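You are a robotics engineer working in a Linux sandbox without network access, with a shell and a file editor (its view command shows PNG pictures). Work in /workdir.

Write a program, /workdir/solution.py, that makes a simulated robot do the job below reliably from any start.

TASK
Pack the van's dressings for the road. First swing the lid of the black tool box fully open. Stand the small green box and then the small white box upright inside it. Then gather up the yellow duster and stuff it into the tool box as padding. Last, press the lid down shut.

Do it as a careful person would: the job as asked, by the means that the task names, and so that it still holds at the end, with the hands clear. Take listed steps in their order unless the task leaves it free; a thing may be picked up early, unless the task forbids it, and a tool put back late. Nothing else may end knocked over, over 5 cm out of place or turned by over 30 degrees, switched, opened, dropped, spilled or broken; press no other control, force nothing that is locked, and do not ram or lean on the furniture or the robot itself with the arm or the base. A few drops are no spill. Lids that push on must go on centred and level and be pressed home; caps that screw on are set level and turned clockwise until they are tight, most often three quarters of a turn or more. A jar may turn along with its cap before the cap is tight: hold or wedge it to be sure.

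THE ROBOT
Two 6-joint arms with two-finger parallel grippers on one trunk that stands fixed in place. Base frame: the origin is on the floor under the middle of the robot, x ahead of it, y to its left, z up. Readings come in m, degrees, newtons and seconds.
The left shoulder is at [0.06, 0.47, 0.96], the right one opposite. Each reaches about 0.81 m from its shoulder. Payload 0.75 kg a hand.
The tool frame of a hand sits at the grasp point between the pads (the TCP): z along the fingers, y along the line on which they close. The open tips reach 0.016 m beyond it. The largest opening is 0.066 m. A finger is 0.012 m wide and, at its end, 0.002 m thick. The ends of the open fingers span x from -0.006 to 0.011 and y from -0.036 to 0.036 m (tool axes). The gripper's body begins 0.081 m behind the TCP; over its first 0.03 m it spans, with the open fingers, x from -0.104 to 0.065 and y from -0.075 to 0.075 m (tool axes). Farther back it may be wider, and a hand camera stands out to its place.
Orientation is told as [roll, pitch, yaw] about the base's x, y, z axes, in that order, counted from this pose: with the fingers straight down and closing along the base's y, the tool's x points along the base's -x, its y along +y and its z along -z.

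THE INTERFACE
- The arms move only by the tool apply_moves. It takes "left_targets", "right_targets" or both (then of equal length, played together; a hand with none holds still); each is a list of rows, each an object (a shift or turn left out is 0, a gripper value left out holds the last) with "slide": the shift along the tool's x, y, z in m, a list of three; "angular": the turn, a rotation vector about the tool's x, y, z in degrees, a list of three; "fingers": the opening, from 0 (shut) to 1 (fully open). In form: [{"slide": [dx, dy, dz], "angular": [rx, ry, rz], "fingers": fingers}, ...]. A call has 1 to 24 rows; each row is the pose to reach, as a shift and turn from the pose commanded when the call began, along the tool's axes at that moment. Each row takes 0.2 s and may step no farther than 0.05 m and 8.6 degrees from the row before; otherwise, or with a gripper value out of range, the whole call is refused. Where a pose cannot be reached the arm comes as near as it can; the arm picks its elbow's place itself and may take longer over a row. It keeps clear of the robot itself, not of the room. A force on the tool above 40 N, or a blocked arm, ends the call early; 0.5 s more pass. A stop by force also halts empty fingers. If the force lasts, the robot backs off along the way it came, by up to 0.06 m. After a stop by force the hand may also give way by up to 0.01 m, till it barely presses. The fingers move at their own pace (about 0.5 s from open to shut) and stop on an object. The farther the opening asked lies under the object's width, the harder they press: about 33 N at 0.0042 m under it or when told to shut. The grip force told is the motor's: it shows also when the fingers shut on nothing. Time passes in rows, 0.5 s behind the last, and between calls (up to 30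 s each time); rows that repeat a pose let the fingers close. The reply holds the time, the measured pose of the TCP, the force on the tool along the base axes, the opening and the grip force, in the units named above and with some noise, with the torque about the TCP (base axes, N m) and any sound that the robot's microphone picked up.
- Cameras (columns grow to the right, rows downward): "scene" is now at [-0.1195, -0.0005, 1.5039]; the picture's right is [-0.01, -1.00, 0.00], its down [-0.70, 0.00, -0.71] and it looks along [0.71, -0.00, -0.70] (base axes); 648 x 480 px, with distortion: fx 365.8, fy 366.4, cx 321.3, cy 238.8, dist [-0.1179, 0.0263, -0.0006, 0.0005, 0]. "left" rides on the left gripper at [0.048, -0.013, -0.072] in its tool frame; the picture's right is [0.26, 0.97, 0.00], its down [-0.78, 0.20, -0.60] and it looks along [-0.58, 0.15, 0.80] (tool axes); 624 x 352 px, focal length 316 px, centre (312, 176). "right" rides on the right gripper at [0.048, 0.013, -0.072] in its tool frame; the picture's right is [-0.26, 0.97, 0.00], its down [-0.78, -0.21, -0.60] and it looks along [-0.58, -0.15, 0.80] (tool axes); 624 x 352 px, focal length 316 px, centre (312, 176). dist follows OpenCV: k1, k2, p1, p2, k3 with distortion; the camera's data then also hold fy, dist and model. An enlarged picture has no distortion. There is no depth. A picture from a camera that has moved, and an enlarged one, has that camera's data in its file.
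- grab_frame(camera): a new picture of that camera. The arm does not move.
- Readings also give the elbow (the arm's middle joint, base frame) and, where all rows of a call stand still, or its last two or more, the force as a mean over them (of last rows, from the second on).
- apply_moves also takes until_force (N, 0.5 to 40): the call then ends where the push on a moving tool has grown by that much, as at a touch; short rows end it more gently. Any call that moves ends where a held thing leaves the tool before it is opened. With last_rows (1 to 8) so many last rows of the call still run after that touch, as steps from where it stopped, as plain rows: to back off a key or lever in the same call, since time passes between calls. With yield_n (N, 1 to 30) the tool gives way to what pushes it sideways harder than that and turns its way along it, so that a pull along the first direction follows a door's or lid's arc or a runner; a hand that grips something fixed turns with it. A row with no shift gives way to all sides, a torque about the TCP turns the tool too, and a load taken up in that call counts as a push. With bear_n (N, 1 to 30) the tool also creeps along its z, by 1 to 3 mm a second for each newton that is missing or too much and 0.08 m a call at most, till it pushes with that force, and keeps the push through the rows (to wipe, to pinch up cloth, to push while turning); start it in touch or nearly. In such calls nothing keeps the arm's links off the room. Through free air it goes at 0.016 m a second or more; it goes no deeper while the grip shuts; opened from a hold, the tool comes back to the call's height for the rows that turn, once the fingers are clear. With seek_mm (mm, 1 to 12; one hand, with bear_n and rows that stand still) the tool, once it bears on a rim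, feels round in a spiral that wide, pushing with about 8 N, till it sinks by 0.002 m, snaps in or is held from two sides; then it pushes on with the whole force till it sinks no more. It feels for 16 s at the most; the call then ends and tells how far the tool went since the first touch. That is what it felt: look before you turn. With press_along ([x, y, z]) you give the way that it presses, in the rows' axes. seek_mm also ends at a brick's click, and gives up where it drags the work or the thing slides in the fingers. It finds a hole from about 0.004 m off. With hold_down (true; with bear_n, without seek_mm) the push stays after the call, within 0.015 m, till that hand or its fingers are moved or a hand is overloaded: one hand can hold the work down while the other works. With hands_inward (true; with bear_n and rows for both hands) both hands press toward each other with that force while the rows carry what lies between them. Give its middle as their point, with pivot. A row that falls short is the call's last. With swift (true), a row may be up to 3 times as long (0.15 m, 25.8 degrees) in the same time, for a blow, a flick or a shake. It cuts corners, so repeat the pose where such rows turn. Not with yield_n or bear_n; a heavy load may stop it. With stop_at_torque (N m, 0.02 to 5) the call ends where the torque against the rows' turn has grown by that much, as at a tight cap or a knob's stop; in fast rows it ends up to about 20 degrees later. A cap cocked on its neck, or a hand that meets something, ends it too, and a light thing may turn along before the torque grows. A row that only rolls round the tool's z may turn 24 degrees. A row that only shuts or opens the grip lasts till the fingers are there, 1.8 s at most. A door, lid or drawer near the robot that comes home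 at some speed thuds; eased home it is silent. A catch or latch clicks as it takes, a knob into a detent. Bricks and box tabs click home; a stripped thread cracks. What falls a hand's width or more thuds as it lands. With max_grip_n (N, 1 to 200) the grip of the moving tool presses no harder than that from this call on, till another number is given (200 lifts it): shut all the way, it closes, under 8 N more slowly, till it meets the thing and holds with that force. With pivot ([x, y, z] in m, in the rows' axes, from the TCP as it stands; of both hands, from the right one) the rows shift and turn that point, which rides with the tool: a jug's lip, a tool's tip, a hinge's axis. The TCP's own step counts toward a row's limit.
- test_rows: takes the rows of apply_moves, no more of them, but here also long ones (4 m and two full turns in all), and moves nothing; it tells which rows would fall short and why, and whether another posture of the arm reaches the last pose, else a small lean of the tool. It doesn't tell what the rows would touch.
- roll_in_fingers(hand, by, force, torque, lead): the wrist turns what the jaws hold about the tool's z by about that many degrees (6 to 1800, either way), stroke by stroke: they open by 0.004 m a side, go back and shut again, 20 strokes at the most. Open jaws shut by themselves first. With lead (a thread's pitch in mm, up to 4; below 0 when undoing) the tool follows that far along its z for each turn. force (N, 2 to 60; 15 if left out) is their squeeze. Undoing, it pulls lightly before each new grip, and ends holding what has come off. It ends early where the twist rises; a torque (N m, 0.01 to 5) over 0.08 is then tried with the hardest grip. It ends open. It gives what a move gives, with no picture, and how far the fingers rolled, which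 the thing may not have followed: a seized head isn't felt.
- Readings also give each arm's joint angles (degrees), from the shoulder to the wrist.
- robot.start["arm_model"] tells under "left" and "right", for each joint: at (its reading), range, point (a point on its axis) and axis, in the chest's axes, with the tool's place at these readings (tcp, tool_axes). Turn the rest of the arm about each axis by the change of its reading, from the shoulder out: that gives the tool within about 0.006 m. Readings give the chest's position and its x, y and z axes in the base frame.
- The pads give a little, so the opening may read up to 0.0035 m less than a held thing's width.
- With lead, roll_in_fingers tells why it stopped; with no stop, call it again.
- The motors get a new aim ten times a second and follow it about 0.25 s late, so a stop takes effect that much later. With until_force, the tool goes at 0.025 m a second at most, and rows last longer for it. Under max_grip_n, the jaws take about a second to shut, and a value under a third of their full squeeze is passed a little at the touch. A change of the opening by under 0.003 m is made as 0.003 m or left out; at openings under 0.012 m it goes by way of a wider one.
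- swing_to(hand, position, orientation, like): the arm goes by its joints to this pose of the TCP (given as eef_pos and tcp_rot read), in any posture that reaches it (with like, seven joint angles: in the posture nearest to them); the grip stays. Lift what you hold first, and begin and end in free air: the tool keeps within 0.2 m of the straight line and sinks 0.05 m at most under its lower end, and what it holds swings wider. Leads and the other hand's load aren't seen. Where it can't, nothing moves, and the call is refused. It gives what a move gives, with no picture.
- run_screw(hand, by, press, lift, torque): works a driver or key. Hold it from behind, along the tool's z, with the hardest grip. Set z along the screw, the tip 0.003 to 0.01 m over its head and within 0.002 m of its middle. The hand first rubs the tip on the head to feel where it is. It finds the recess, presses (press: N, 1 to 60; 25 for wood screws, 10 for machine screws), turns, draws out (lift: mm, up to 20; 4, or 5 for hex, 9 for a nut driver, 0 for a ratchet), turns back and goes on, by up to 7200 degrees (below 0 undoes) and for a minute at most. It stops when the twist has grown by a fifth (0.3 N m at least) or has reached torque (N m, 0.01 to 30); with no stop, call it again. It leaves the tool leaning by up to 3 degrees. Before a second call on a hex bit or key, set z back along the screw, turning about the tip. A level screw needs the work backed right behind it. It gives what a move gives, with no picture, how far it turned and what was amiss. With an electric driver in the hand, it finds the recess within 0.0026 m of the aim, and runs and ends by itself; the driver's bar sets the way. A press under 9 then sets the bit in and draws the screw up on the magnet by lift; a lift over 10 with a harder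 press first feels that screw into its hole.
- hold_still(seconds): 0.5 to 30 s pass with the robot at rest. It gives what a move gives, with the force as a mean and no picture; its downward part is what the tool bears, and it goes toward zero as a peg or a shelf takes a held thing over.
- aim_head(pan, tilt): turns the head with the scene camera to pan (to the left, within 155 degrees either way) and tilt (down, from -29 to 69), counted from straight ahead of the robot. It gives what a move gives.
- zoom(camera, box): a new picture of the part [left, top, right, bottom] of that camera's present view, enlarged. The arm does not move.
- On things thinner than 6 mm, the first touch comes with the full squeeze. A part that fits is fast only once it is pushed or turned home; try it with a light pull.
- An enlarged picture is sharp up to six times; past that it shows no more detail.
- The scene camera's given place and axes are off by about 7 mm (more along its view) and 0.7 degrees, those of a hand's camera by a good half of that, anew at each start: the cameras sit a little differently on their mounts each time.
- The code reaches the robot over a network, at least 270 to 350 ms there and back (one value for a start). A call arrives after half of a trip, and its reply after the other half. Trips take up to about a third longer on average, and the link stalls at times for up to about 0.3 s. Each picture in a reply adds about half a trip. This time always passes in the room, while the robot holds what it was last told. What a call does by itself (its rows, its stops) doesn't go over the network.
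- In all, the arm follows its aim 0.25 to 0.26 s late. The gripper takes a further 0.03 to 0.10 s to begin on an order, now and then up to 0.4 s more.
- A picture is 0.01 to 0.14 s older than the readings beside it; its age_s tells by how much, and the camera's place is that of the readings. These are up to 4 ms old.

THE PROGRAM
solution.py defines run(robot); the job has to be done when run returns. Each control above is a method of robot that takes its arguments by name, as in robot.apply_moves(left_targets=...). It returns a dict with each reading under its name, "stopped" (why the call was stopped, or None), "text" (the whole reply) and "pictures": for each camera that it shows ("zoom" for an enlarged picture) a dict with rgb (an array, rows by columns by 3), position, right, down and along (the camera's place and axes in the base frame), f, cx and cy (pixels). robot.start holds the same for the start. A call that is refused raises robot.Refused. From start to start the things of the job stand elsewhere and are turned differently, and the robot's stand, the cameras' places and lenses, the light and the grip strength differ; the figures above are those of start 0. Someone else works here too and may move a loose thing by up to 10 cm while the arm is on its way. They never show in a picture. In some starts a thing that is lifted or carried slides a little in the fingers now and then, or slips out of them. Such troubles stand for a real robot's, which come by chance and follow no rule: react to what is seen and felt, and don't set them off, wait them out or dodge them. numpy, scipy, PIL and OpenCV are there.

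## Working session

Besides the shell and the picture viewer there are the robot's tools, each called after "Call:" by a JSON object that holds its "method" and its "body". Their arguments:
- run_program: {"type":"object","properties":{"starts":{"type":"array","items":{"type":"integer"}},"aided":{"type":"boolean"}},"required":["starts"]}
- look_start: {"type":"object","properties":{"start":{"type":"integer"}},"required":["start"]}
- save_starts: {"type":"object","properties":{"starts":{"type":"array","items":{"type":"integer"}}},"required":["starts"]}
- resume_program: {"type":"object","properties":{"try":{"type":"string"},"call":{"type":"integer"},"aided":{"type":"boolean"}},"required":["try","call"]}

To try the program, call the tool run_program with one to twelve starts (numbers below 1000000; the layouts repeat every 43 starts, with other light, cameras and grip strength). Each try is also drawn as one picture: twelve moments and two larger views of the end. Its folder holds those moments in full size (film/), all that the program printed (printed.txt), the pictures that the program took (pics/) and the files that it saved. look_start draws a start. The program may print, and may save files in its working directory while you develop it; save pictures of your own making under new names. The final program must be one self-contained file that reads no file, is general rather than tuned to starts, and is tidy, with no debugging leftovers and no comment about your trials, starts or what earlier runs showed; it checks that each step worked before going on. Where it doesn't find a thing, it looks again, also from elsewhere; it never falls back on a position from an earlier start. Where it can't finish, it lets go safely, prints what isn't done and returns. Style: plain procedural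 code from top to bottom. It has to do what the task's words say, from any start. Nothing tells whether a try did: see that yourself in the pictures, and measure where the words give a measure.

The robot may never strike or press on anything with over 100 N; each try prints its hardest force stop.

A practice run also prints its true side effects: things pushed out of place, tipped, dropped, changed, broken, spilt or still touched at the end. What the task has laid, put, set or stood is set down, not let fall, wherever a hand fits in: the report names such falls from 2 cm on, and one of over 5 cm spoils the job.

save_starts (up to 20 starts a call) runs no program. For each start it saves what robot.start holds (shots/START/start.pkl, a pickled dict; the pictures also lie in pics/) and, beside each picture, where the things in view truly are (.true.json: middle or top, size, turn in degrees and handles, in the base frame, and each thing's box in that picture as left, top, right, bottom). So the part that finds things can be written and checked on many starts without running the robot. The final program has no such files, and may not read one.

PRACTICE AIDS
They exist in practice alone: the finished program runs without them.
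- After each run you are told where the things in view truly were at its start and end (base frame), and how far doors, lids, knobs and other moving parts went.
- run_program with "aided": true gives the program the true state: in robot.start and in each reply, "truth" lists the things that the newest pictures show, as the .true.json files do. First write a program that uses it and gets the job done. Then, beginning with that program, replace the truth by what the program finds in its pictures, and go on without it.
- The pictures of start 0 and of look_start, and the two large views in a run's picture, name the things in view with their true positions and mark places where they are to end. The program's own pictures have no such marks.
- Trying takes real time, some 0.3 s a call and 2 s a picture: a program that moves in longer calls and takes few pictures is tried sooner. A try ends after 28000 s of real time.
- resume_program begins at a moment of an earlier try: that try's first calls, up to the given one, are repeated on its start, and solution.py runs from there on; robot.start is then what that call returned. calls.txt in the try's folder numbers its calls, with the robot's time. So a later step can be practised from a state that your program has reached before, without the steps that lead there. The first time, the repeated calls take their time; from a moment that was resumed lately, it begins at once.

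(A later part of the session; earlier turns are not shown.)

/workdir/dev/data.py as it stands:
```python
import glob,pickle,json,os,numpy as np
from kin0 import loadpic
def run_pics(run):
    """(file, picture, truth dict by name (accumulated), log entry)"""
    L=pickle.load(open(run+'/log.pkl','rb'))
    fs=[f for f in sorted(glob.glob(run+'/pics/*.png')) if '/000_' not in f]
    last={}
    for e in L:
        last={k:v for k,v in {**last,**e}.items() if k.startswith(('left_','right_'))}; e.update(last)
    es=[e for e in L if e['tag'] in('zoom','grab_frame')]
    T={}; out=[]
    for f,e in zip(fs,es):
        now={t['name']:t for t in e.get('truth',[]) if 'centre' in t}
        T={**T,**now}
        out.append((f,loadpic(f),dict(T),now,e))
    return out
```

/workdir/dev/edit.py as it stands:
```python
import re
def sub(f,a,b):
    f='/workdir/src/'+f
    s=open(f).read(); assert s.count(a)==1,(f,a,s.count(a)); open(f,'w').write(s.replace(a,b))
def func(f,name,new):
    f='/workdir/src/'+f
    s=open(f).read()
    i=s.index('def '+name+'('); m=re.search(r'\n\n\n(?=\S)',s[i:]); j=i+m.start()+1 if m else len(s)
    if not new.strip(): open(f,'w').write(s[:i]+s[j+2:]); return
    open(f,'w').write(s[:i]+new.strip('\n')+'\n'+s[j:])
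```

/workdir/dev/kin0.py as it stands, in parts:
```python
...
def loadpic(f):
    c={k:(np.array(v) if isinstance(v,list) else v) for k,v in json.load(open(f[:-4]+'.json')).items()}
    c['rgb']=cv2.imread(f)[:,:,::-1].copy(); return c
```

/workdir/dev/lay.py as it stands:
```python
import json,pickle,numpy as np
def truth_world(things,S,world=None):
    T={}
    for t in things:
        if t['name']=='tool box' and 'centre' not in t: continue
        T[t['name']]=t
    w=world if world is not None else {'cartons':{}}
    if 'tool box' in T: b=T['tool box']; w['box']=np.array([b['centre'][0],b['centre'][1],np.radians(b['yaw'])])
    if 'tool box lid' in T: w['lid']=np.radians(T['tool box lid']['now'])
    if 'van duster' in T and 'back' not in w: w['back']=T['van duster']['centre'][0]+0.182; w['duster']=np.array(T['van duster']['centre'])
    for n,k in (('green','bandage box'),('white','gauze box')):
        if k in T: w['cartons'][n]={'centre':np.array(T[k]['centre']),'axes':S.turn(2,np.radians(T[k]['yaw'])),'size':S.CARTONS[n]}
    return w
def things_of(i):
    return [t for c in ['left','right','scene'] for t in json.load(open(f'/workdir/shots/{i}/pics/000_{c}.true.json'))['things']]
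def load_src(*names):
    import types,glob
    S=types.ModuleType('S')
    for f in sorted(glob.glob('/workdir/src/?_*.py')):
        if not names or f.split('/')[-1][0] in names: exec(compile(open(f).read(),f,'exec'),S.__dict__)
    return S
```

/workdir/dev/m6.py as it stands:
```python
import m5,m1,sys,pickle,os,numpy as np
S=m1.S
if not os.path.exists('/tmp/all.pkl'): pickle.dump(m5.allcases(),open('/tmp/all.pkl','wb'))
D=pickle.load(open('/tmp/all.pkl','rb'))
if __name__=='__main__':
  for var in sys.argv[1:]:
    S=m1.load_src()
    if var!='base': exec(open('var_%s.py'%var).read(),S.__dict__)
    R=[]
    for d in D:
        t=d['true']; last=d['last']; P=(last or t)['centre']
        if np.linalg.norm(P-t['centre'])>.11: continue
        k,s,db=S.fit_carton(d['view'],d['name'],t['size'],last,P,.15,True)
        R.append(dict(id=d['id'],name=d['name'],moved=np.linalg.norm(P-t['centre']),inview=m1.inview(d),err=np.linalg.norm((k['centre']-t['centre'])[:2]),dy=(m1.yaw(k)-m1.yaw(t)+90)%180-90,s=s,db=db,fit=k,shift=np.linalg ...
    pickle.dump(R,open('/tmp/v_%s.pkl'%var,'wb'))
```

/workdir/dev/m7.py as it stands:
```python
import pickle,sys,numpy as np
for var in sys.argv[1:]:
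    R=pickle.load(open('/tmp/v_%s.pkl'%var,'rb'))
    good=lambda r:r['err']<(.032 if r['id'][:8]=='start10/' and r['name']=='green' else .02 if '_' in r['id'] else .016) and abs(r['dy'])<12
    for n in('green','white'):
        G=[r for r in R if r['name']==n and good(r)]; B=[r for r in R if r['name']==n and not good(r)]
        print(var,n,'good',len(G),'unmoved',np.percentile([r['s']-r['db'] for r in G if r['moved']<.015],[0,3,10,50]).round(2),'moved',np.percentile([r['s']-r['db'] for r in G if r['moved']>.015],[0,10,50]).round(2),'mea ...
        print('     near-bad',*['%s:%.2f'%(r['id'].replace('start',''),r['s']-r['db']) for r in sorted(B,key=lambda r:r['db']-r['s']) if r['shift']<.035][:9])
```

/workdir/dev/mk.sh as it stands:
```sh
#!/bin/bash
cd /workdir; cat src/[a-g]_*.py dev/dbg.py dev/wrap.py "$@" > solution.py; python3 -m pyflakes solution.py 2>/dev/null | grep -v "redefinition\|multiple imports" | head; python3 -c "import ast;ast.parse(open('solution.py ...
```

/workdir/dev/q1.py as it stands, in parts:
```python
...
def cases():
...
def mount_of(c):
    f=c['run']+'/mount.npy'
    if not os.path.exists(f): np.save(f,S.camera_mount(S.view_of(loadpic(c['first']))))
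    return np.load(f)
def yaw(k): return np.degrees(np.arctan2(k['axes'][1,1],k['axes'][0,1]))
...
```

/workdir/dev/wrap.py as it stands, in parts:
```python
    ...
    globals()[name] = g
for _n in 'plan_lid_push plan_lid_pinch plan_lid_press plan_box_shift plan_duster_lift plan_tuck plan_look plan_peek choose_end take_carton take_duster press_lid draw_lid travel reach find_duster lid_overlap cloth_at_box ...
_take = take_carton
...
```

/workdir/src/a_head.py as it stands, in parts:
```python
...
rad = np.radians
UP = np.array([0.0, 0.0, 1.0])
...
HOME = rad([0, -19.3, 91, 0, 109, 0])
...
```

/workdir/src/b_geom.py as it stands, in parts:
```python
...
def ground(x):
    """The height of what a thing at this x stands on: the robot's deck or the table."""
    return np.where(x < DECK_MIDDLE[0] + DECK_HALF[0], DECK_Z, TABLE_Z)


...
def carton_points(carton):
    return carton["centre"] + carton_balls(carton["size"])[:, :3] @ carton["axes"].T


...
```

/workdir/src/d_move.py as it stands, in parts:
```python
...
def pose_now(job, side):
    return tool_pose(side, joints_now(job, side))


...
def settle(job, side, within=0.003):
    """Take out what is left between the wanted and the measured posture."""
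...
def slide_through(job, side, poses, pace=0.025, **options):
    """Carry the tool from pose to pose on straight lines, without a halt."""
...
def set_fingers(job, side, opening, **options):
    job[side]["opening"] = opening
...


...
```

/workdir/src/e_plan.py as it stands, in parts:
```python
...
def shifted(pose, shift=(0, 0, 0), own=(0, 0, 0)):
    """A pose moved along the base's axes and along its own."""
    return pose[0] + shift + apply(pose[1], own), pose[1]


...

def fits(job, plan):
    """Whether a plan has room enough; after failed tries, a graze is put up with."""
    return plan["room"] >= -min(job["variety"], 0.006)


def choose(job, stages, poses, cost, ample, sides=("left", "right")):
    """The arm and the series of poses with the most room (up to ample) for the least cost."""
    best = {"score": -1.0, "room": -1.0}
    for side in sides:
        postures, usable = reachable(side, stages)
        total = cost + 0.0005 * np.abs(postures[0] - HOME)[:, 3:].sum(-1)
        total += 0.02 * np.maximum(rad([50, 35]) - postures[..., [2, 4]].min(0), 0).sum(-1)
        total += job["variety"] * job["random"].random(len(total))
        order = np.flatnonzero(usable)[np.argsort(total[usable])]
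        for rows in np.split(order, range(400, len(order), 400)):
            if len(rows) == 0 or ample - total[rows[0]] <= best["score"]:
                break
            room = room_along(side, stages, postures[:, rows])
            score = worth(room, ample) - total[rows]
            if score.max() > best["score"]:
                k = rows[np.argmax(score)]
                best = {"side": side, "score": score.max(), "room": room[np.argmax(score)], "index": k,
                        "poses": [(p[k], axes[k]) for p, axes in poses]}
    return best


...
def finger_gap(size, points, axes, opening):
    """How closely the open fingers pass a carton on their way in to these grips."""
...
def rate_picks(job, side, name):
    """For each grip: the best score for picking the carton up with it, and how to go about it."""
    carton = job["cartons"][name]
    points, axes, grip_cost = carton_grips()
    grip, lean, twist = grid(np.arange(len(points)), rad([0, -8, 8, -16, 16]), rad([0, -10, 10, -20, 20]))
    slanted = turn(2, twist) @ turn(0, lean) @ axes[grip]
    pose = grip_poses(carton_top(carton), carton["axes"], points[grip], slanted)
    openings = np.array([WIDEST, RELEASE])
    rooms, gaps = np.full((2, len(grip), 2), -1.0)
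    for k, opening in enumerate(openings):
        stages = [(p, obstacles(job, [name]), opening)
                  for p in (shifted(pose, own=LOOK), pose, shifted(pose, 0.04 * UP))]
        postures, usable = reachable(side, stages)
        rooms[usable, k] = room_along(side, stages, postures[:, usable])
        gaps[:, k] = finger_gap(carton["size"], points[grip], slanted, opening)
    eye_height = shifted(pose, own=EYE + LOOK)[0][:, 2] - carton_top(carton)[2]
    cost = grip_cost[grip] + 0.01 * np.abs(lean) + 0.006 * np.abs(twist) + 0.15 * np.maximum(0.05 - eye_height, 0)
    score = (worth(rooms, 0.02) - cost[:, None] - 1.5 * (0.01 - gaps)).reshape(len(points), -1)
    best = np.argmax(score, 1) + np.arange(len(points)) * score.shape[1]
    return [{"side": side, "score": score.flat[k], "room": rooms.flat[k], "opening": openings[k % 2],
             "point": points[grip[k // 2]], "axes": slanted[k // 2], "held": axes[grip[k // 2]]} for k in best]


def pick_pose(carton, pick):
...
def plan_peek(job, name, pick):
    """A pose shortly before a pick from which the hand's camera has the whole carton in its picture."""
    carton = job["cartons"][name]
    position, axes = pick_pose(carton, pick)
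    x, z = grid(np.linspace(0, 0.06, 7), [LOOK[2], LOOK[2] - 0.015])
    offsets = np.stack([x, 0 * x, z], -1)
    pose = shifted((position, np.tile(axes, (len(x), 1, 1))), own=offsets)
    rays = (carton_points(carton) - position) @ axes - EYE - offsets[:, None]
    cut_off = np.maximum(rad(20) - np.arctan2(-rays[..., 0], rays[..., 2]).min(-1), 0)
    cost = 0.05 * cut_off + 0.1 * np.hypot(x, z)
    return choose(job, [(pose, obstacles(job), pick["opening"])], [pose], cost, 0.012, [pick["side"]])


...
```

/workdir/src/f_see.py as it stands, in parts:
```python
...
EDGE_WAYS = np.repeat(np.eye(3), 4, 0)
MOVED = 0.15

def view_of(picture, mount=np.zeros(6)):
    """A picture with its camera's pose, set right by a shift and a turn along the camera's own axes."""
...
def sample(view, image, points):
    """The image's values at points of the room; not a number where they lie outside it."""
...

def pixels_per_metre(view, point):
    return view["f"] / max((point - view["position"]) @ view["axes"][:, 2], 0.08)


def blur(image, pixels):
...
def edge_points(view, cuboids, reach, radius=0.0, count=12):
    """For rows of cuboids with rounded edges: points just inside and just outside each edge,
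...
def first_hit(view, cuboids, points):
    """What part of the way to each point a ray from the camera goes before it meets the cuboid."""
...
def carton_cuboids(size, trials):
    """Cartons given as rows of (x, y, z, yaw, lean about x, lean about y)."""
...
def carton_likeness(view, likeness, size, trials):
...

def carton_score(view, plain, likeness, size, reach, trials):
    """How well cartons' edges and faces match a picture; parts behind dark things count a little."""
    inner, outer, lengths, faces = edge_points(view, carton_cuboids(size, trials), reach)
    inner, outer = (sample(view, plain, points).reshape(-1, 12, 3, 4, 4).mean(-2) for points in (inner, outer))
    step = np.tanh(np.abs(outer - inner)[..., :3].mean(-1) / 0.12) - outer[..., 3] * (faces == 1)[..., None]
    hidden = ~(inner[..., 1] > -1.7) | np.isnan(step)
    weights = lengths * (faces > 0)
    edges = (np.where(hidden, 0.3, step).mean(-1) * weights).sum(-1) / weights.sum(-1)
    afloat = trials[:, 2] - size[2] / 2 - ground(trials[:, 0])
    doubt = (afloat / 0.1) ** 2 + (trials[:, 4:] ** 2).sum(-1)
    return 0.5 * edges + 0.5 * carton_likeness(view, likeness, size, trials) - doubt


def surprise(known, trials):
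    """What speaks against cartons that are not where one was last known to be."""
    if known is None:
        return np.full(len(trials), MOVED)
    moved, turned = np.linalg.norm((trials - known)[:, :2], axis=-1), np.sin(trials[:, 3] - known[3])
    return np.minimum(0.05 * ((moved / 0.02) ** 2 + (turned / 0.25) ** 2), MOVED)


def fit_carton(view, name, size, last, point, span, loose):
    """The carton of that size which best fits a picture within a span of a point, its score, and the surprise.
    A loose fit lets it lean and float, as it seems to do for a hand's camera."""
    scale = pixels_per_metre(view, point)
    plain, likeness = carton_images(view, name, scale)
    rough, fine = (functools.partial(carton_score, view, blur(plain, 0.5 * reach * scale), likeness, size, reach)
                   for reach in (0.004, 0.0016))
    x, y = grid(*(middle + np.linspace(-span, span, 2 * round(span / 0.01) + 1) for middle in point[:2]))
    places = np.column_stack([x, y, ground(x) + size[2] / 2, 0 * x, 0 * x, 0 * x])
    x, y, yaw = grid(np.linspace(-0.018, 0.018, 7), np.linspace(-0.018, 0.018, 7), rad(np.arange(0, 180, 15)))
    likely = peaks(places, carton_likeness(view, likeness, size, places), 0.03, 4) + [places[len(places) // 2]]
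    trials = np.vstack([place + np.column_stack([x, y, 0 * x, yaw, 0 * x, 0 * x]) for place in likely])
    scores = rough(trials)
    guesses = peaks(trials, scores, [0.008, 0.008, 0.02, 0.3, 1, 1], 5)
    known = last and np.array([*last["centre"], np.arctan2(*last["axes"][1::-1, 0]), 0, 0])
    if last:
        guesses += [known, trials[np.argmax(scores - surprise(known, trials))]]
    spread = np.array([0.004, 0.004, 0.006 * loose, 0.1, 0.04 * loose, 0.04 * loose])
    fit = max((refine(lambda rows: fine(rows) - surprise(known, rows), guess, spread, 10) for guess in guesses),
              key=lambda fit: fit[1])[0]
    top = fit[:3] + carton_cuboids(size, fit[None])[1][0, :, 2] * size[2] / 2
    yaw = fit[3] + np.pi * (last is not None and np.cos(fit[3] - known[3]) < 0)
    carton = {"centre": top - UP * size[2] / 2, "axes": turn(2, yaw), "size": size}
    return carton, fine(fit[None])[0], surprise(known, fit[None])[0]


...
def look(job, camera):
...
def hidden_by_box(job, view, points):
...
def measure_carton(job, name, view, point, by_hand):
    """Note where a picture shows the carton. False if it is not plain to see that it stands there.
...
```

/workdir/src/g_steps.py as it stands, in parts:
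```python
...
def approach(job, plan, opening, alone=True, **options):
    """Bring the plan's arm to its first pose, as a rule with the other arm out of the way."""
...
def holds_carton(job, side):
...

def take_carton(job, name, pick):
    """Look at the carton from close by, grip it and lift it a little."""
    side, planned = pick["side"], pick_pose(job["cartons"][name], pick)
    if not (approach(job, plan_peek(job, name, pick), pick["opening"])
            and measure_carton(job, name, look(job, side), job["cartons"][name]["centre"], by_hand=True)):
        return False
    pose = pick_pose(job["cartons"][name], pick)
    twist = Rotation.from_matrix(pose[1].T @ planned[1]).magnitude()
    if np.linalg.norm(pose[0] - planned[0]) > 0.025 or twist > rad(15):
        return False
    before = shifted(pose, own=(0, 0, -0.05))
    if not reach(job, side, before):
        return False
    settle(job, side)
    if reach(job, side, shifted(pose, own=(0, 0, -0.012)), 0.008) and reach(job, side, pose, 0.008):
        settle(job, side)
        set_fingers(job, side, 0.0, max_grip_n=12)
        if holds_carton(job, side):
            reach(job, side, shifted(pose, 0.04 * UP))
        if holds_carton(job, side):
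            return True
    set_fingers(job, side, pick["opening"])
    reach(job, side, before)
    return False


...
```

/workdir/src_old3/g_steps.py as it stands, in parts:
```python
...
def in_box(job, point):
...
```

```bash
cd /workdir/dev; cat > /tmp/e2.py <<'E'
from edit import *
func('f_see.py','carton_score','''
def carton_edges(view, plain, cuboids, reach):
    """How sharply a picture changes across cartons' edges; parts behind dark things count a little."""
    inner, outer, lengths, faces = edge_points(view, cuboids, reach)
    within, inner, outer, beyond = (sample(view, plain, inner + t * (outer - inner)).reshape(-1, 12, 3, 4, 4).mean(-2)
                                    for t in (-1, 0, 1, 2))
    rise = outer - inner
    shading = np.nan_to_num(np.minimum((beyond - outer) * np.sign(rise), (inner - within) * np.sign(rise)))
    step = np.tanh(np.maximum(np.abs(rise) - 1.5 * np.maximum(shading, 0), 0)[..., :3].mean(-1) / 0.1)
    step -= outer[..., 3] * (faces == 1)[..., None]
    hidden = ~(inner[..., 1] > -1.7) | np.isnan(step)
    weights = lengths * (faces > 0)
    return (np.where(hidden, 0.3, step).mean(-1) * weights).sum(-1) / weights.sum(-1)


def carton_score(view, plain, likeness, marks, size, reach, trials):
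    """How well cartons match a picture by their edges and faces, with none of their marks left beside them."""
    centres, frames, half = carton_cuboids(size, trials)
    marks = np.broadcast_to(marks, (len(trials), *marks.shape))
    on, near = (np.isfinite(first_hit(view, (centres, frames, half + more), marks)).sum(-1) for more in (reach, 0.025))
    afloat = trials[:, 2] - size[2] / 2 - ground(trials[:, 0])
    doubt = (afloat / 0.1) ** 2 + (trials[:, 4:] ** 2).sum(-1) + 0.4 * (near - on) / (near + 3)
    return (carton_edges(view, plain, (centres, frames, half), reach)
            + carton_likeness(view, likeness, size, trials)) / 2 - doubt
''')
sub('f_see.py','''    rough, fine = (functools.partial(carton_score, view, blur(plain, 0.5 * reach * scale), likeness, size, reach)
                   for reach in (0.004, 0.0016))
''','''    marks = points_behind(view, (plain[..., 3] > 0.3) & (likeness > 0.6), 150)
    rough, fine = (functools.partial(carton_score, view, blur(plain, 0.5 * reach * scale), likeness, marks, size, reach)
                   for reach in (0.004, 0.0016))
''')
sub('f_see.py','''def pixels_per_metre(''','''def points_behind(view, mask, count):
    """Points of the room on the lines of sight of at most that many of the marked pixels."""
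    pixels = np.argwhere(mask)[::mask.sum() // count + 1, ::-1]
    slopes = (pixels - (view["cx"], view["cy"])) / view["f"]
    return view["position"] + view["axes"][:, 2] + slopes @ view["axes"][:, :2].T


def pixels_per_metre(''')
sub('f_see.py','MOVED = 0.15','MOVED = 0.12')
sub('f_see.py','0.05 * ((moved / 0.02) ** 2 + (turned / 0.25) ** 2)','0.035 * ((moved / 0.02) ** 2 + (turned / 0.2) ** 2)')
sub('e_plan.py','''def fits(job, plan)''','''def strain(postures):
    """What speaks against series of postures: a stretched elbow or wrist, and a twisted forearm, aim less truly."""
    lowest, twist = postures.min(0), np.abs(postures[..., 3]).max(0)
    return (0.0005 * np.abs(postures[0] - HOME)[:, 3:].sum(-1) + 0.006 * np.maximum(twist - rad(40), 0)
            + np.maximum(rad([50, 35, 55]) - lowest[:, [2, 4, 4]], 0) @ [0.02, 0.01, 0.01])


def fits(job, plan)''')
sub('e_plan.py','''        total = cost + 0.0005 * np.abs(postures[0] - HOME)[:, 3:].sum(-1)
        total += 0.02 * np.maximum(rad([50, 35]) - postures[..., [2, 4]].min(0), 0).sum(-1)
        total += job["variety"] * job["random"].random(len(total))
''','''        total = cost + strain(postures) + job["variety"] * job["random"].random(len(usable))
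''')
sub('e_plan.py','''    rooms, gaps = np.full((2, len(grip), 2), -1.0)
''','''    rooms, costs = np.full((2, len(grip), 2), -1.0)
''')
sub('e_plan.py','''        gaps[:, k] = finger_gap(carton["size"], points[grip], slanted, opening)
''','''        costs[:, k] = 1.5 * (0.01 - finger_gap(carton["size"], points[grip], slanted, opening)) + 0.5 * strain(postures)
''')
sub('e_plan.py','''cost[:, None] - 1.5 * (0.01 - gaps))''','''cost[:, None] - costs)''')
func('g_steps.py','take_carton','''
def line_up(job, name, pick):
    """Bring the open hand before the carton, and follow it till the hand's camera finds it where expected.
    False if it is not seen, or so far off that the grip has to be chosen anew."""
    side, plan = pick["side"], plan_peek(job, name, pick)
    planned = expected = pick_pose(job["cartons"][name], pick)
    if not approach(job, plan, pick["opening"]):
        return False
    offset = (plan["poses"][0][0] - planned[0]) @ planned[1]
    for _ in range(3):
        if not measure_carton(job, name, look(job, side), job["cartons"][name]["centre"], by_hand=True):
            break
        pose = pick_pose(job["cartons"][name], pick)
        if np.linalg.norm(pose[0] - expected[0]) < 0.012 and pose[1][:, 1] @ expected[1][:, 1] > np.cos(rad(10)):
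            return True
        if np.linalg.norm(pose[0] - planned[0]) > 0.035 or pose[1][:, 1] @ planned[1][:, 1] < np.cos(rad(20)):
            break
        expected = pose
        reach(job, side, shifted(pose, own=offset))
        settle(job, side)
    return False


def take_carton(job, name, pick):
    """Grip the carton and lift it a little."""
    if not line_up(job, name, pick):
        return False
    side, pose = pick["side"], pick_pose(job["cartons"][name], pick)
    before = shifted(pose, own=(0, 0, -0.05))
    if not reach(job, side, before):
        return False
    settle(job, side)
    if reach(job, side, shifted(pose, own=(0, 0, -0.012)), 0.008) and reach(job, side, pose, 0.008):
        settle(job, side)
        set_fingers(job, side, 0.0, max_grip_n=12)
        if holds_carton(job, side):
            reach(job, side, shifted(pose, 0.04 * UP))
        if holds_carton(job, side):
            return True
    set_fingers(job, side, pick["opening"])
    reach(job, side, before)
    return False
''')
E
PYTHONPATH=. python3 /tmp/e2.py; sed -i 's/take_carton take_duster/line_up take_carton take_duster/' wrap.py
cat > z1.py <<'E'
from q1 import *
R=[]
for c in cases():
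    if c['hand']: continue
    t=truth_world(c['T'].values(),S)['cartons'].get(c['name'])
    if t is None: continue
    job=pickle.loads(pickle.dumps(c['world'])); last=job['cartons'].get(c['name'])
    if last is not None and (last['size'][2]<.05 or last['axes'][2,2]<.9): last=None
    v=S.view_of(loadpic(c['f']),mount_of(c))
    ray=v['axes'][:,2]; P=v['position']+ray*(0.92-v['position'][2])/ray[2]
    k,s,db=S.fit_carton(v,c['name'],t['size'],last,P,.24,False)
    fl=S.fit_carton(v,c['name'],t['size'][[0,2,1]],None,k['centre'],.05,False)[1] if s-db>.5 else 0
    hid=S.hidden_by_box(job,v,S.carton_points(k)[None]).mean(); th=S.hidden_by_box(job,v,S.carton_points(t)[None]).mean()
    R.append(dict(id=c['run'].split('/')[-1].replace('start','')+'/'+c['f'].split('/')[-1][:3],name=c['name'],s=s,db=db,flat=fl,hid=hid,th=th,err=np.linalg.norm((k['centre']-t['centre'])[:2]),dy=(yaw(k)-yaw(t)+90)%180-90,inbox=S.in_box(job['box'],t['centre'])))
pickle.dump(R,open('/tmp/z.pkl','wb'))
E
cat > z2.py <<'E'
import pickle,numpy as np
R=pickle.load(open('/tmp/z.pkl','rb')); good=lambda r:r['err']<.012 and abs(r['dy'])<12
acc=lambda r:r['s']-r['db']>=.55 and r['hid']<=.5 and r['flat']<r['s']+.03
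for n in('green','white'):
    G=[r for r in R if r['name']==n and good(r) and r['hid']<=.5]
    print(n,len(G),'score',np.percentile([r['s']-r['db'] for r in G],[0,5,25,50]).round(2),'flat margin',np.percentile([r['s']-r['flat'] for r in G],[0,5,25,50]).round(2))
for r in R:
    if acc(r)!=good(r) and (acc(r) or r['th']<.5) or not acc(r) and r['th']<.2: print(r['id'],r['name'],'ACC' if acc(r) else 'rej',*['%s %.2f'%(k,r[k]) for k in('s','db','flat','hid','th')],'err %d dy %d'%(r['err']*1e3,r['dy']),r['inbox'])
E
sed -i 's/int(run.split(.\/.)\[-1\]\[:3\])<14/int(run.split("\/")[-1][:3])<14/' q1.py
(python3 m6.py base & python3 z1.py; wait); python3 m7.py base; python3 z2.py
```

```text
base green good 129 unmoved [0.5  0.65 0.84 0.91] moved [0.42 0.68 0.8 ] mean err 7.7 bad 19
     near-bad 3/1:0.84 021_45/030:0.74 021_92/048:0.68 24/1:0.62 021_92/036:0.59
base white good 100 unmoved [0.64 0.65 0.71 0.83] moved [0.44 0.57 0.69] mean err 6.1 bad 18
     near-bad 7/13:0.69 10/15:0.68 28/16:0.68 10/13:0.67 3/13:0.53
green 59 score [0.7  0.76 0.77 0.81] flat margin [-0.    0.02  0.09  0.14]
white 38 score [0.61 0.62 0.73 0.79] flat margin [0.06 0.11 0.15 0.19]
014_44/008 green ACC s 0.71 db 0.12 flat 0.55 hid 0.39 th 0.50 err 8 dy -18 False
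014_44/009 white rej s 0.17 db 0.12 flat 0.00 hid 1.00 th 0.00 err 293 dy -3 False
014_49/009 white rej s 0.41 db 0.12 flat 0.00 hid 0.83 th 0.00 err 243 dy 26 False
014_73/009 white rej s 0.37 db 0.12 flat 0.00 hid 1.00 th 0.00 err 262 dy 11 False
015_59/009 white rej s 0.34 db 0.12 flat 0.00 hid 1.00 th 0.00 err 338 dy 75 False
015_73/009 white rej s 0.37 db 0.12 flat 0.00 hid 1.00 th 0.00 err 262 dy 11 False
015_85/009 white rej s 0.42 db 0.12 flat 0.00 hid 0.00 th 0.00 err 190 dy -26 False
016_63/009 white rej s 0.20 db 0.12 flat 0.00 hid 0.00 th 0.00 err 225 dy -59 False
016_73/009 white rej s 0.39 db 0.12 flat 0.00 hid 1.00 th 0.00 err 262 dy 11 False
016_85/009 white rej s 0.42 db 0.12 flat 0.00 hid 0.00 th 0.00 err 190 dy -26 False
017_63/009 white rej s 0.22 db 0.12 flat 0.00 hid 0.00 th 0.00 err 221 dy -61 False
017_73/009 white rej s 0.36 db 0.12 flat 0.00 hid 1.00 th 0.00 err 271 dy 64 False
017_85/009 white rej s 0.36 db 0.12 flat 0.00 hid 0.00 th 0.00 err 178 dy -59 False
018_59/009 white rej s 0.31 db 0.12 flat 0.00 hid 1.00 th 0.00 err 339 dy 72 False
018_73/009 white rej s 0.35 db 0.12 flat 0.00 hid 1.00 th 0.00 err 265 dy 0 False
018_85/009 white rej s 0.39 db 0.12 flat 0.00 hid 0.00 th 0.00 err 192 dy -26 False
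019_43/009 white rej s 0.33 db 0.12 flat 0.00 hid 1.00 th 0.00 err 381 dy 58 False
019_44/008 green ACC s 0.70 db 0.12 flat 0.54 hid 0.39 th 0.50 err 8 dy -18 False
019_44/009 white rej s 0.35 db 0.12 flat 0.00 hid 0.00 th 0.00 err 73 dy -24 False
019_49/009 white rej s 0.43 db 0.12 flat 0.00 hid 0.72 th 0.00 err 251 dy 36 False
019_73/009 white rej s 0.36 db 0.12 flat 0.00 hid 1.00 th 0.00 err 266 dy 1 False
019_73/079 white rej s 0.26 db 0.12 flat 0.00 hid 0.00 th 0.00 err 286 dy -5 False
019_73/084 white rej s 0.28 db 0.12 flat 0.00 hid 0.00 th 0.00 err 262 dy -18 False
020_51/008 green rej s 0.22 db 0.12 flat 0.00 hid 1.00 th 0.00 err 294 dy 89 False
020_73/009 white rej s 0.37 db 0.12 flat 0.00 hid 1.00 th 0.00 err 266 dy 0 False
020_86/008 green rej s 0.80 db 0.12 flat 0.92 hid 0.00 th 0.00 err 21 dy -3 False
020_86/009 white rej s 0.29 db 0.12 flat 0.00 hid 1.00 th 0.00 err 378 dy 52 False
020_90/009 white rej s 0.33 db 0.12 flat 0.00 hid 1.00 th 0.00 err 305 dy -21 False
021_45/009 white rej s 0.22 db 0.12 flat 0.00 hid 1.00 th 0.00 err 288 dy -75 False
021_48/009 white rej s 0.38 db 0.12 flat 0.00 hid 1.00 th 0.00 err 252 dy 53 False
021_54/009 white rej s 0.36 db 0.12 flat 0.00 hid 1.00 th 0.00 err 293 dy 29 False
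021_69/008 green rej s 0.20 db 0.12 flat 0.00 hid 1.00 th 0.00 err 407 dy 65 False
021_69/009 white rej s 0.20 db 0.12 flat 0.00 hid 1.00 th 0.00 err 301 dy 87 False
021_69/025 white rej s 0.34 db 0.12 flat 0.00 hid 0.17 th 0.00 err 216 dy 5 False
021_77/009 white rej s 0.34 db 0.12 flat 0.00 hid 0.11 th 0.00 err 158 dy 79 False
021_85/009 white rej s 0.36 db 0.12 flat 0.00 hid 0.00 th 0.00 err 176 dy -30 False
021_92/009 white rej s 0.46 db 0.12 flat 0.00 hid 0.89 th 0.00 err 250 dy 27 False
022_1/008 green ACC s 0.69 db 0.12 flat 0.55 hid 0.33 th 0.39 err 7 dy -19 False
022_1/009 white rej s 0.32 db 0.12 flat 0.00 hid 0.17 th 0.00 err 118 dy 77 False
022_10/009 white rej s 0.56 db 0.12 flat 0.00 hid 0.00 th 0.00 err 5 dy 69 False
022_12/009 white rej s 0.29 db 0.12 flat 0.00 hid 1.00 th 0.00 err 344 dy -36 False
022_24/009 white rej s 0.54 db 0.12 flat 0.00 hid 0.00 th 0.00 err 19 dy 87 False
022_3/009 white rej s 0.30 db 0.12 flat 0.00 hid 0.00 th 0.00 err 191 dy 41 False
022_36/008 green rej s 0.21 db 0.12 flat 0.00 hid 1.00 th 0.00 err 108 dy 53 False
022_36/009 white rej s 0.35 db 0.12 flat 0.00 hid 1.00 th 0.06 err 312 dy -24 False
022_7/009 white rej s 0.32 db 0.12 flat 0.00 hid 1.00 th 0.00 err 227 dy 27 False
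```

```bash
cd /workdir/dev; ls ../runs/021_start45/pics/*.png | head -16 | xargs -n1 basename | tr '\n' ' '; cat > /tmp/d.py <<'E'
from q1 import *
for c in cases():
    if '021_start45' in c['f'] and not c['hand']:
        v=S.view_of(loadpic(c['f']),mount_of(c)); ray=v['axes'][:,2]; P=v['position']+ray*(0.92-v['position'][2])/ray[2]
        print(c['f'][-16:],c['note'],P.round(2),v['cx'],v['cy'],v['rgb'].shape)
E
PYTHONPATH=. python3 /tmp/d.py
```

```text
000_left.png 000_right.png 000_scene.png 004_scene.png 006_scene.png 007_zoom.png 008_zoom.png 009_zoom.png 019_zoom.png 020_zoom.png 021_zoom.png 022_zoom.png 024_zoom.png 030_right.png 049_zoom.png 050_zoom.png Traceback (most recent call last):
  File "/tmp/d.py", line 1, in <module>
    from q1 import *
  File "/workdir/dev/q1.py", line 2, in <module>
    from data import *
  File "/workdir/dev/data.py", line 2, in <module>
    from kin0 import loadpic
  File "/workdir/dev/kin0.py", line 1, in <module>
    import numpy as np, json, cv2, pickle
ModuleNotFoundError: No module named 'cv2'
```

```bash
cd /workdir/dev; cp /tmp/d.py d.py; python3 d.py; echo $PYTHONPATH
```

```text
ics/008_zoom.png fit green up [ 0.343 -0.208  0.912] 166 0.78 [ 0.36 -0.    0.92] -61.1 360.6 (481, 648, 3)
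ics/009_zoom.png fit white up [ 0.434 -0.361  0.92 ] 69 0.70 [ 0.36 -0.    0.92] -61.1 360.6 (481, 648, 3)
ics/021_zoom.png fit green up [ 0.343 -0.208  0.912] 166 0.92 [ 0.36 -0.    0.92] 52.4 219.2 (481, 648, 3)
ics/024_zoom.png fit white up [ 0.434 -0.361  0.92 ] 70 0.86 [ 0.36 -0.    0.92] -129.9 316.9 (481, 648, 3)
ics/050_zoom.png fit green up [ 0.361 -0.232  0.912] 167 0.82 [ 0.36 -0.    0.92] 46.4 215.6 (481, 648, 3)
ics/081_zoom.png fit green up [ 0.073 -0.096  0.866] -88 0.95 [ 0.36 -0.    0.92] 198.1 -83.7 (481, 648, 3)
ics/110_zoom.png fit green up [0.428 0.148 0.912] 21 0.08 [ 0.36 -0.    0.92] 553.9 330.9 (481, 648, 3)
ics/144_zoom.png fit white up [ 0.07  -0.101  0.873] 90 0.97 [ 0.36 -0.    0.92] 195.9 -78.3 (481, 648, 3)
ics/171_zoom.png fit white up [0.667 0.255 0.92 ] 105 0.23 [ 0.36 -0.    0.92] 420.1 384.0 (481, 648, 3)
```

```bash
cd /workdir/dev; sed -i "s|ray=v\['axes'\]\[:,2\];|ray=v['axes']@[(324-v['cx'])/v['f'],(240-v['cy'])/v['f'],1];|" z1.py; python3 z1.py; python3 z2.py
```

```text
green 63 score [0.66 0.76 0.8  0.82] flat margin [-0.    0.02  0.08  0.15]
white 77 score [0.61 0.63 0.69 0.73] flat margin [0.11 0.12 0.19 0.23]
014_44/008 green ACC s 0.69 db 0.12 flat 0.55 hid 0.33 th 0.50 err 8 dy -18 False
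019_44/008 green ACC s 0.69 db 0.12 flat 0.53 hid 0.39 th 0.50 err 8 dy -18 False
022_1/008 green ACC s 0.70 db 0.12 flat 0.55 hid 0.33 th 0.39 err 7 dy -17 False
```

```bash
cd /workdir/dev; python3 showlog.py ../runs/021_start83 98 114 | cut -c1-200; echo; python3 showlog.py ../runs/021_start45 122 146 | cut -c1-200
```

```text
   # fit white up [ 0.07  -0.093  0.881] 167 0.71
   # fit white lying [-0.017 -0.059  0.86 ] 77 0.61
   # fit white lying [ 0.016 -0.059  0.882] 77 0.61
   # measure_carton white -> True
98 ap r 260.1 [100 -104 929] e [0 -2 -4] F [1 -2 -4] g65.8/0
99 ap r 261.3 [99 -104 930] e [-1 -2 -4] F [2 2 -7] g65.8/0
100 ap r 262.6 [100 -103 932] e [0 0 -2] F [5 8 -5] g65.8/0
101 ap r 264.9 [75 -99 909] e [-3 -2 0] F [2 2 6] g65.8/0
102 ap r 266.4 [68 -96 901] e [-2 0 0] F [3 3 7] g65.8/0
103 ap r 269.1 [67 -96 900] e [-3 -1 -2] F [2 2 4] g38.7/10 W[70 -100 873]-13/0
104 ap r 270.5 [67 -96 936] e [-3 -1 -5] F [-1 -1 -10] g38.7/10 W[70 -99 909]-13/0
   # take_carton white -> True
   # STAND white room 0.016 [0.499 0.038 0.924]
105 ap r 276.6 [217 75 1287] e .. F [0 0 -7] g38.7/10 W[225 81 1263]-72/29
106 ap r 282.5 [498 38 1050] e [-1 0 1] F [-2 -4 2] g38.7/10 W[496 36 1025]-104/3
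107 ap r 283.6 [498 38 1050] e [-1 0 1] F [-8 -8 -2] g38.7/10
108 ap r 285.4 [497 37 1022] e [-2 0 14] F [-19 -16 -9] g38.7/10 W[495 35 998]-104/2 stops so far: 1, the hardest at 40 N stopped in row 5 (right hand): the force on the tool passed its limit at 40 N 
109 sw r 286.4 [498 36 1022] e [1 -1 0] F [16 13 6] g38.7/10 W[496 34 997]-104/2 stops so far: 1, the hardest at 40 N
110 ap r 288.4 [499 37 997] e [0 -1 -11] F [29 26 4] g38.7/10 W[496 35 972]-104/2 stops so far: 1, the hardest at 40 N
111 ap r 290.2 [498 37 967] e [-1 -1 -10] F [22 21 2] g38.7/10 W[495 34 942]-104/2 stops so far: 1, the hardest at 40 N
112 ap r 294.3 [499 37 948] e [0 -1 -28] F [19 15 8] g38.7/10 W[495 34 924]-104/1 box[483 96 941]92/0 stops so far: 1, the hardest at 40 N
113 sw r 295.4 [499 37 948] e [0 0 0] F [11 10 3] g38.7/11 stops so far: 1, the hardest at 40 N
114 ap r 297.7 [498 38 949] e [-1 1 1] F [4 4 0] g55.9/0 W[495 35 924]-104/0 stops so far: 1, the hardest at 40 N

122 ap l 293.4 [70 -99 897] e [-1 2 -1] F [-1 18 1] g65.6/0 stops so far: 4, the hardest at 44 N
123 ap l 296.0 [70 -101 898] e [0 0 0] F [0 14 0] g38.7/10 W[67 -102 873]-90/0 stops so far: 4, the hardest at 44 N
124 ap l 297.4 [69 -99 931] e [-1 2 -7] F [1 1 -10] g38.7/9 W[66 -100 906]-90/1 stops so far: 4, the hardest at 44 N
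   # take_carton white -> True
   # STAND white room 0.02 [0.443 0.061 0.924]
125 ap l 303.6 [350 9 1310] e .. F [1 -3 8] g38.7/10 W[355 -9 1290]-77/42 stops so far: 4, the hardest at 44 N
126 ap l 307.4 [444 62 1048] e [2 0 -1] F [-21 16 -11] g38.7/9 W[444 62 1021]-98/3 stops so far: 4, the hardest at 44 N
127 ap l 309.4 [442 62 995] e [-1 1 -14] F [23 -17 3] g38.7/9 W[441 63 967]-99/3 stops so far: 4, the hardest at 44 N
   # reach left -> False
128 ap l 311.0 [443 63 1036] e [0 1 -12] F [-11 9 -9] g38.7/9 W[443 63 1009]-98/3 stops so far: 4, the hardest at 44 N
   # reach left -> False
129 zoom scene
   # fitbox [0.462 0.043] 96.6 lid 104.8  0.37
   # STAND white room 0.011 [0.494 0.067 0.924]
130 ap l 314.9 [492 67 1040] e [-1 0 -8] F [20 -15 6] g38.7/9 W[491 66 1016]-53/1 stops so far: 4, the hardest at 44 N
131 ap l 316.2 [494 67 1046] e [1 -1 -2] F [-3 3 -10] g38.7/10 W[493 65 1022]-53/1 stops so far: 4, the hardest at 44 N
132 ap l 318.2 [493 70 1002] e [0 2 -7] F [19 -16 4] g38.7/10 W[492 68 977]-53/2 stops so far: 4, the hardest at 44 N
133 ap l 320.1 [494 68 973] e [0 1 -3] F [3 -4 6] g38.7/10 W[492 67 949]-54/1 stops so far: 4, the hardest at 44 N
134 ap l 324.1 [495 67 949] e [1 -1 -28] F [1 0 6] g38.7/9 W[493 65 924]-54/0 box[465 41 941]96/0 stops so far: 4, the hardest at 44 N
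135 sw l 325.1 [494 67 949] e [0 0 0] F [0 -1 1] g38.7/9 stops so far: 4, the hardest at 44 N
136 ap l 326.5 [494 67 949] e [0 0 0] F [-1 0 -1] g55.7/0 W[493 66 924]-54/0 stops so far: 4, the hardest at 44 N
137 ap l 328.6 [493 70 1048] e [0 2 -1] F [-8 8 -9] g55.7/0 stops so far: 4, the hardest at 44 N
138 ap l 332.4 [300 471 1156] e [0 1 -1] F [13 -1 10] g55.7/0 stops so far: 4, the hardest at 44 N
139 zoom scene
   # fitbox [0.462 0.043] 96.8 lid 104.9  0.41
140 zoom scene
   # fit white up [0.667 0.255 0.92 ] 105 0.23
   # measure_carton white -> False
   # plan_look left room 0.041 pick None cpu 0.0
141 ap l 336.5 [300 471 1156] e [0 0 -1] F [-1 0 -1] g65.6/0 stops so far: 4, the hardest at 44 N
142 ap l 341.5 [491 135 1053] e [-2 0 -1] F [-18 9 -5] g65.6/0 stops so far: 4, the hardest at 44 N
143 grab_frame left
   # fit white up [0.497 0.063 0.925] 125 0.95
   # fit white lying [0.493 0.041 0.89 ] 30 0.73
   # fit white lying [0.5   0.052 0.909] 124 0.73
   # measure_carton white -> True
144 ap l 348.9 [301 469 1157] e [2 -1 -1] F [13 -1 9] g65.6/0 stops so far: 4, the hardest at 44 N
145 zoom scene
   # fitbox [0.462 0.042] 96.6 lid 104.8  0.41
146 grab_frame scene
```

```bash
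cd /workdir/dev; cat > /tmp/e3.py <<'E'
from edit import *
func('d_move.py','reach','''
def reach(job, side, pose, pace=0.025):
    """Slide to a pose, also past a stop that the joints' friction causes. False if the tool is held back."""
    for _ in range(3):
        way = pose[0] - pose_now(job, side)[0]
        through = slide_through(job, side, [pose], pace)
        left = pose[0] - pose_now(job, side)[0]
        if through:
            return np.linalg.norm(left) < (0.012 if left @ way > 0 else 0.02)
        if np.linalg.norm(way) - np.linalg.norm(left) < 0.004:
            break
    return False
''')
E
cp /tmp/e3.py e3_.py; python3 e3_.py; rm e3_.py d.py; ./mk.sh
```

```text
(no output)
```

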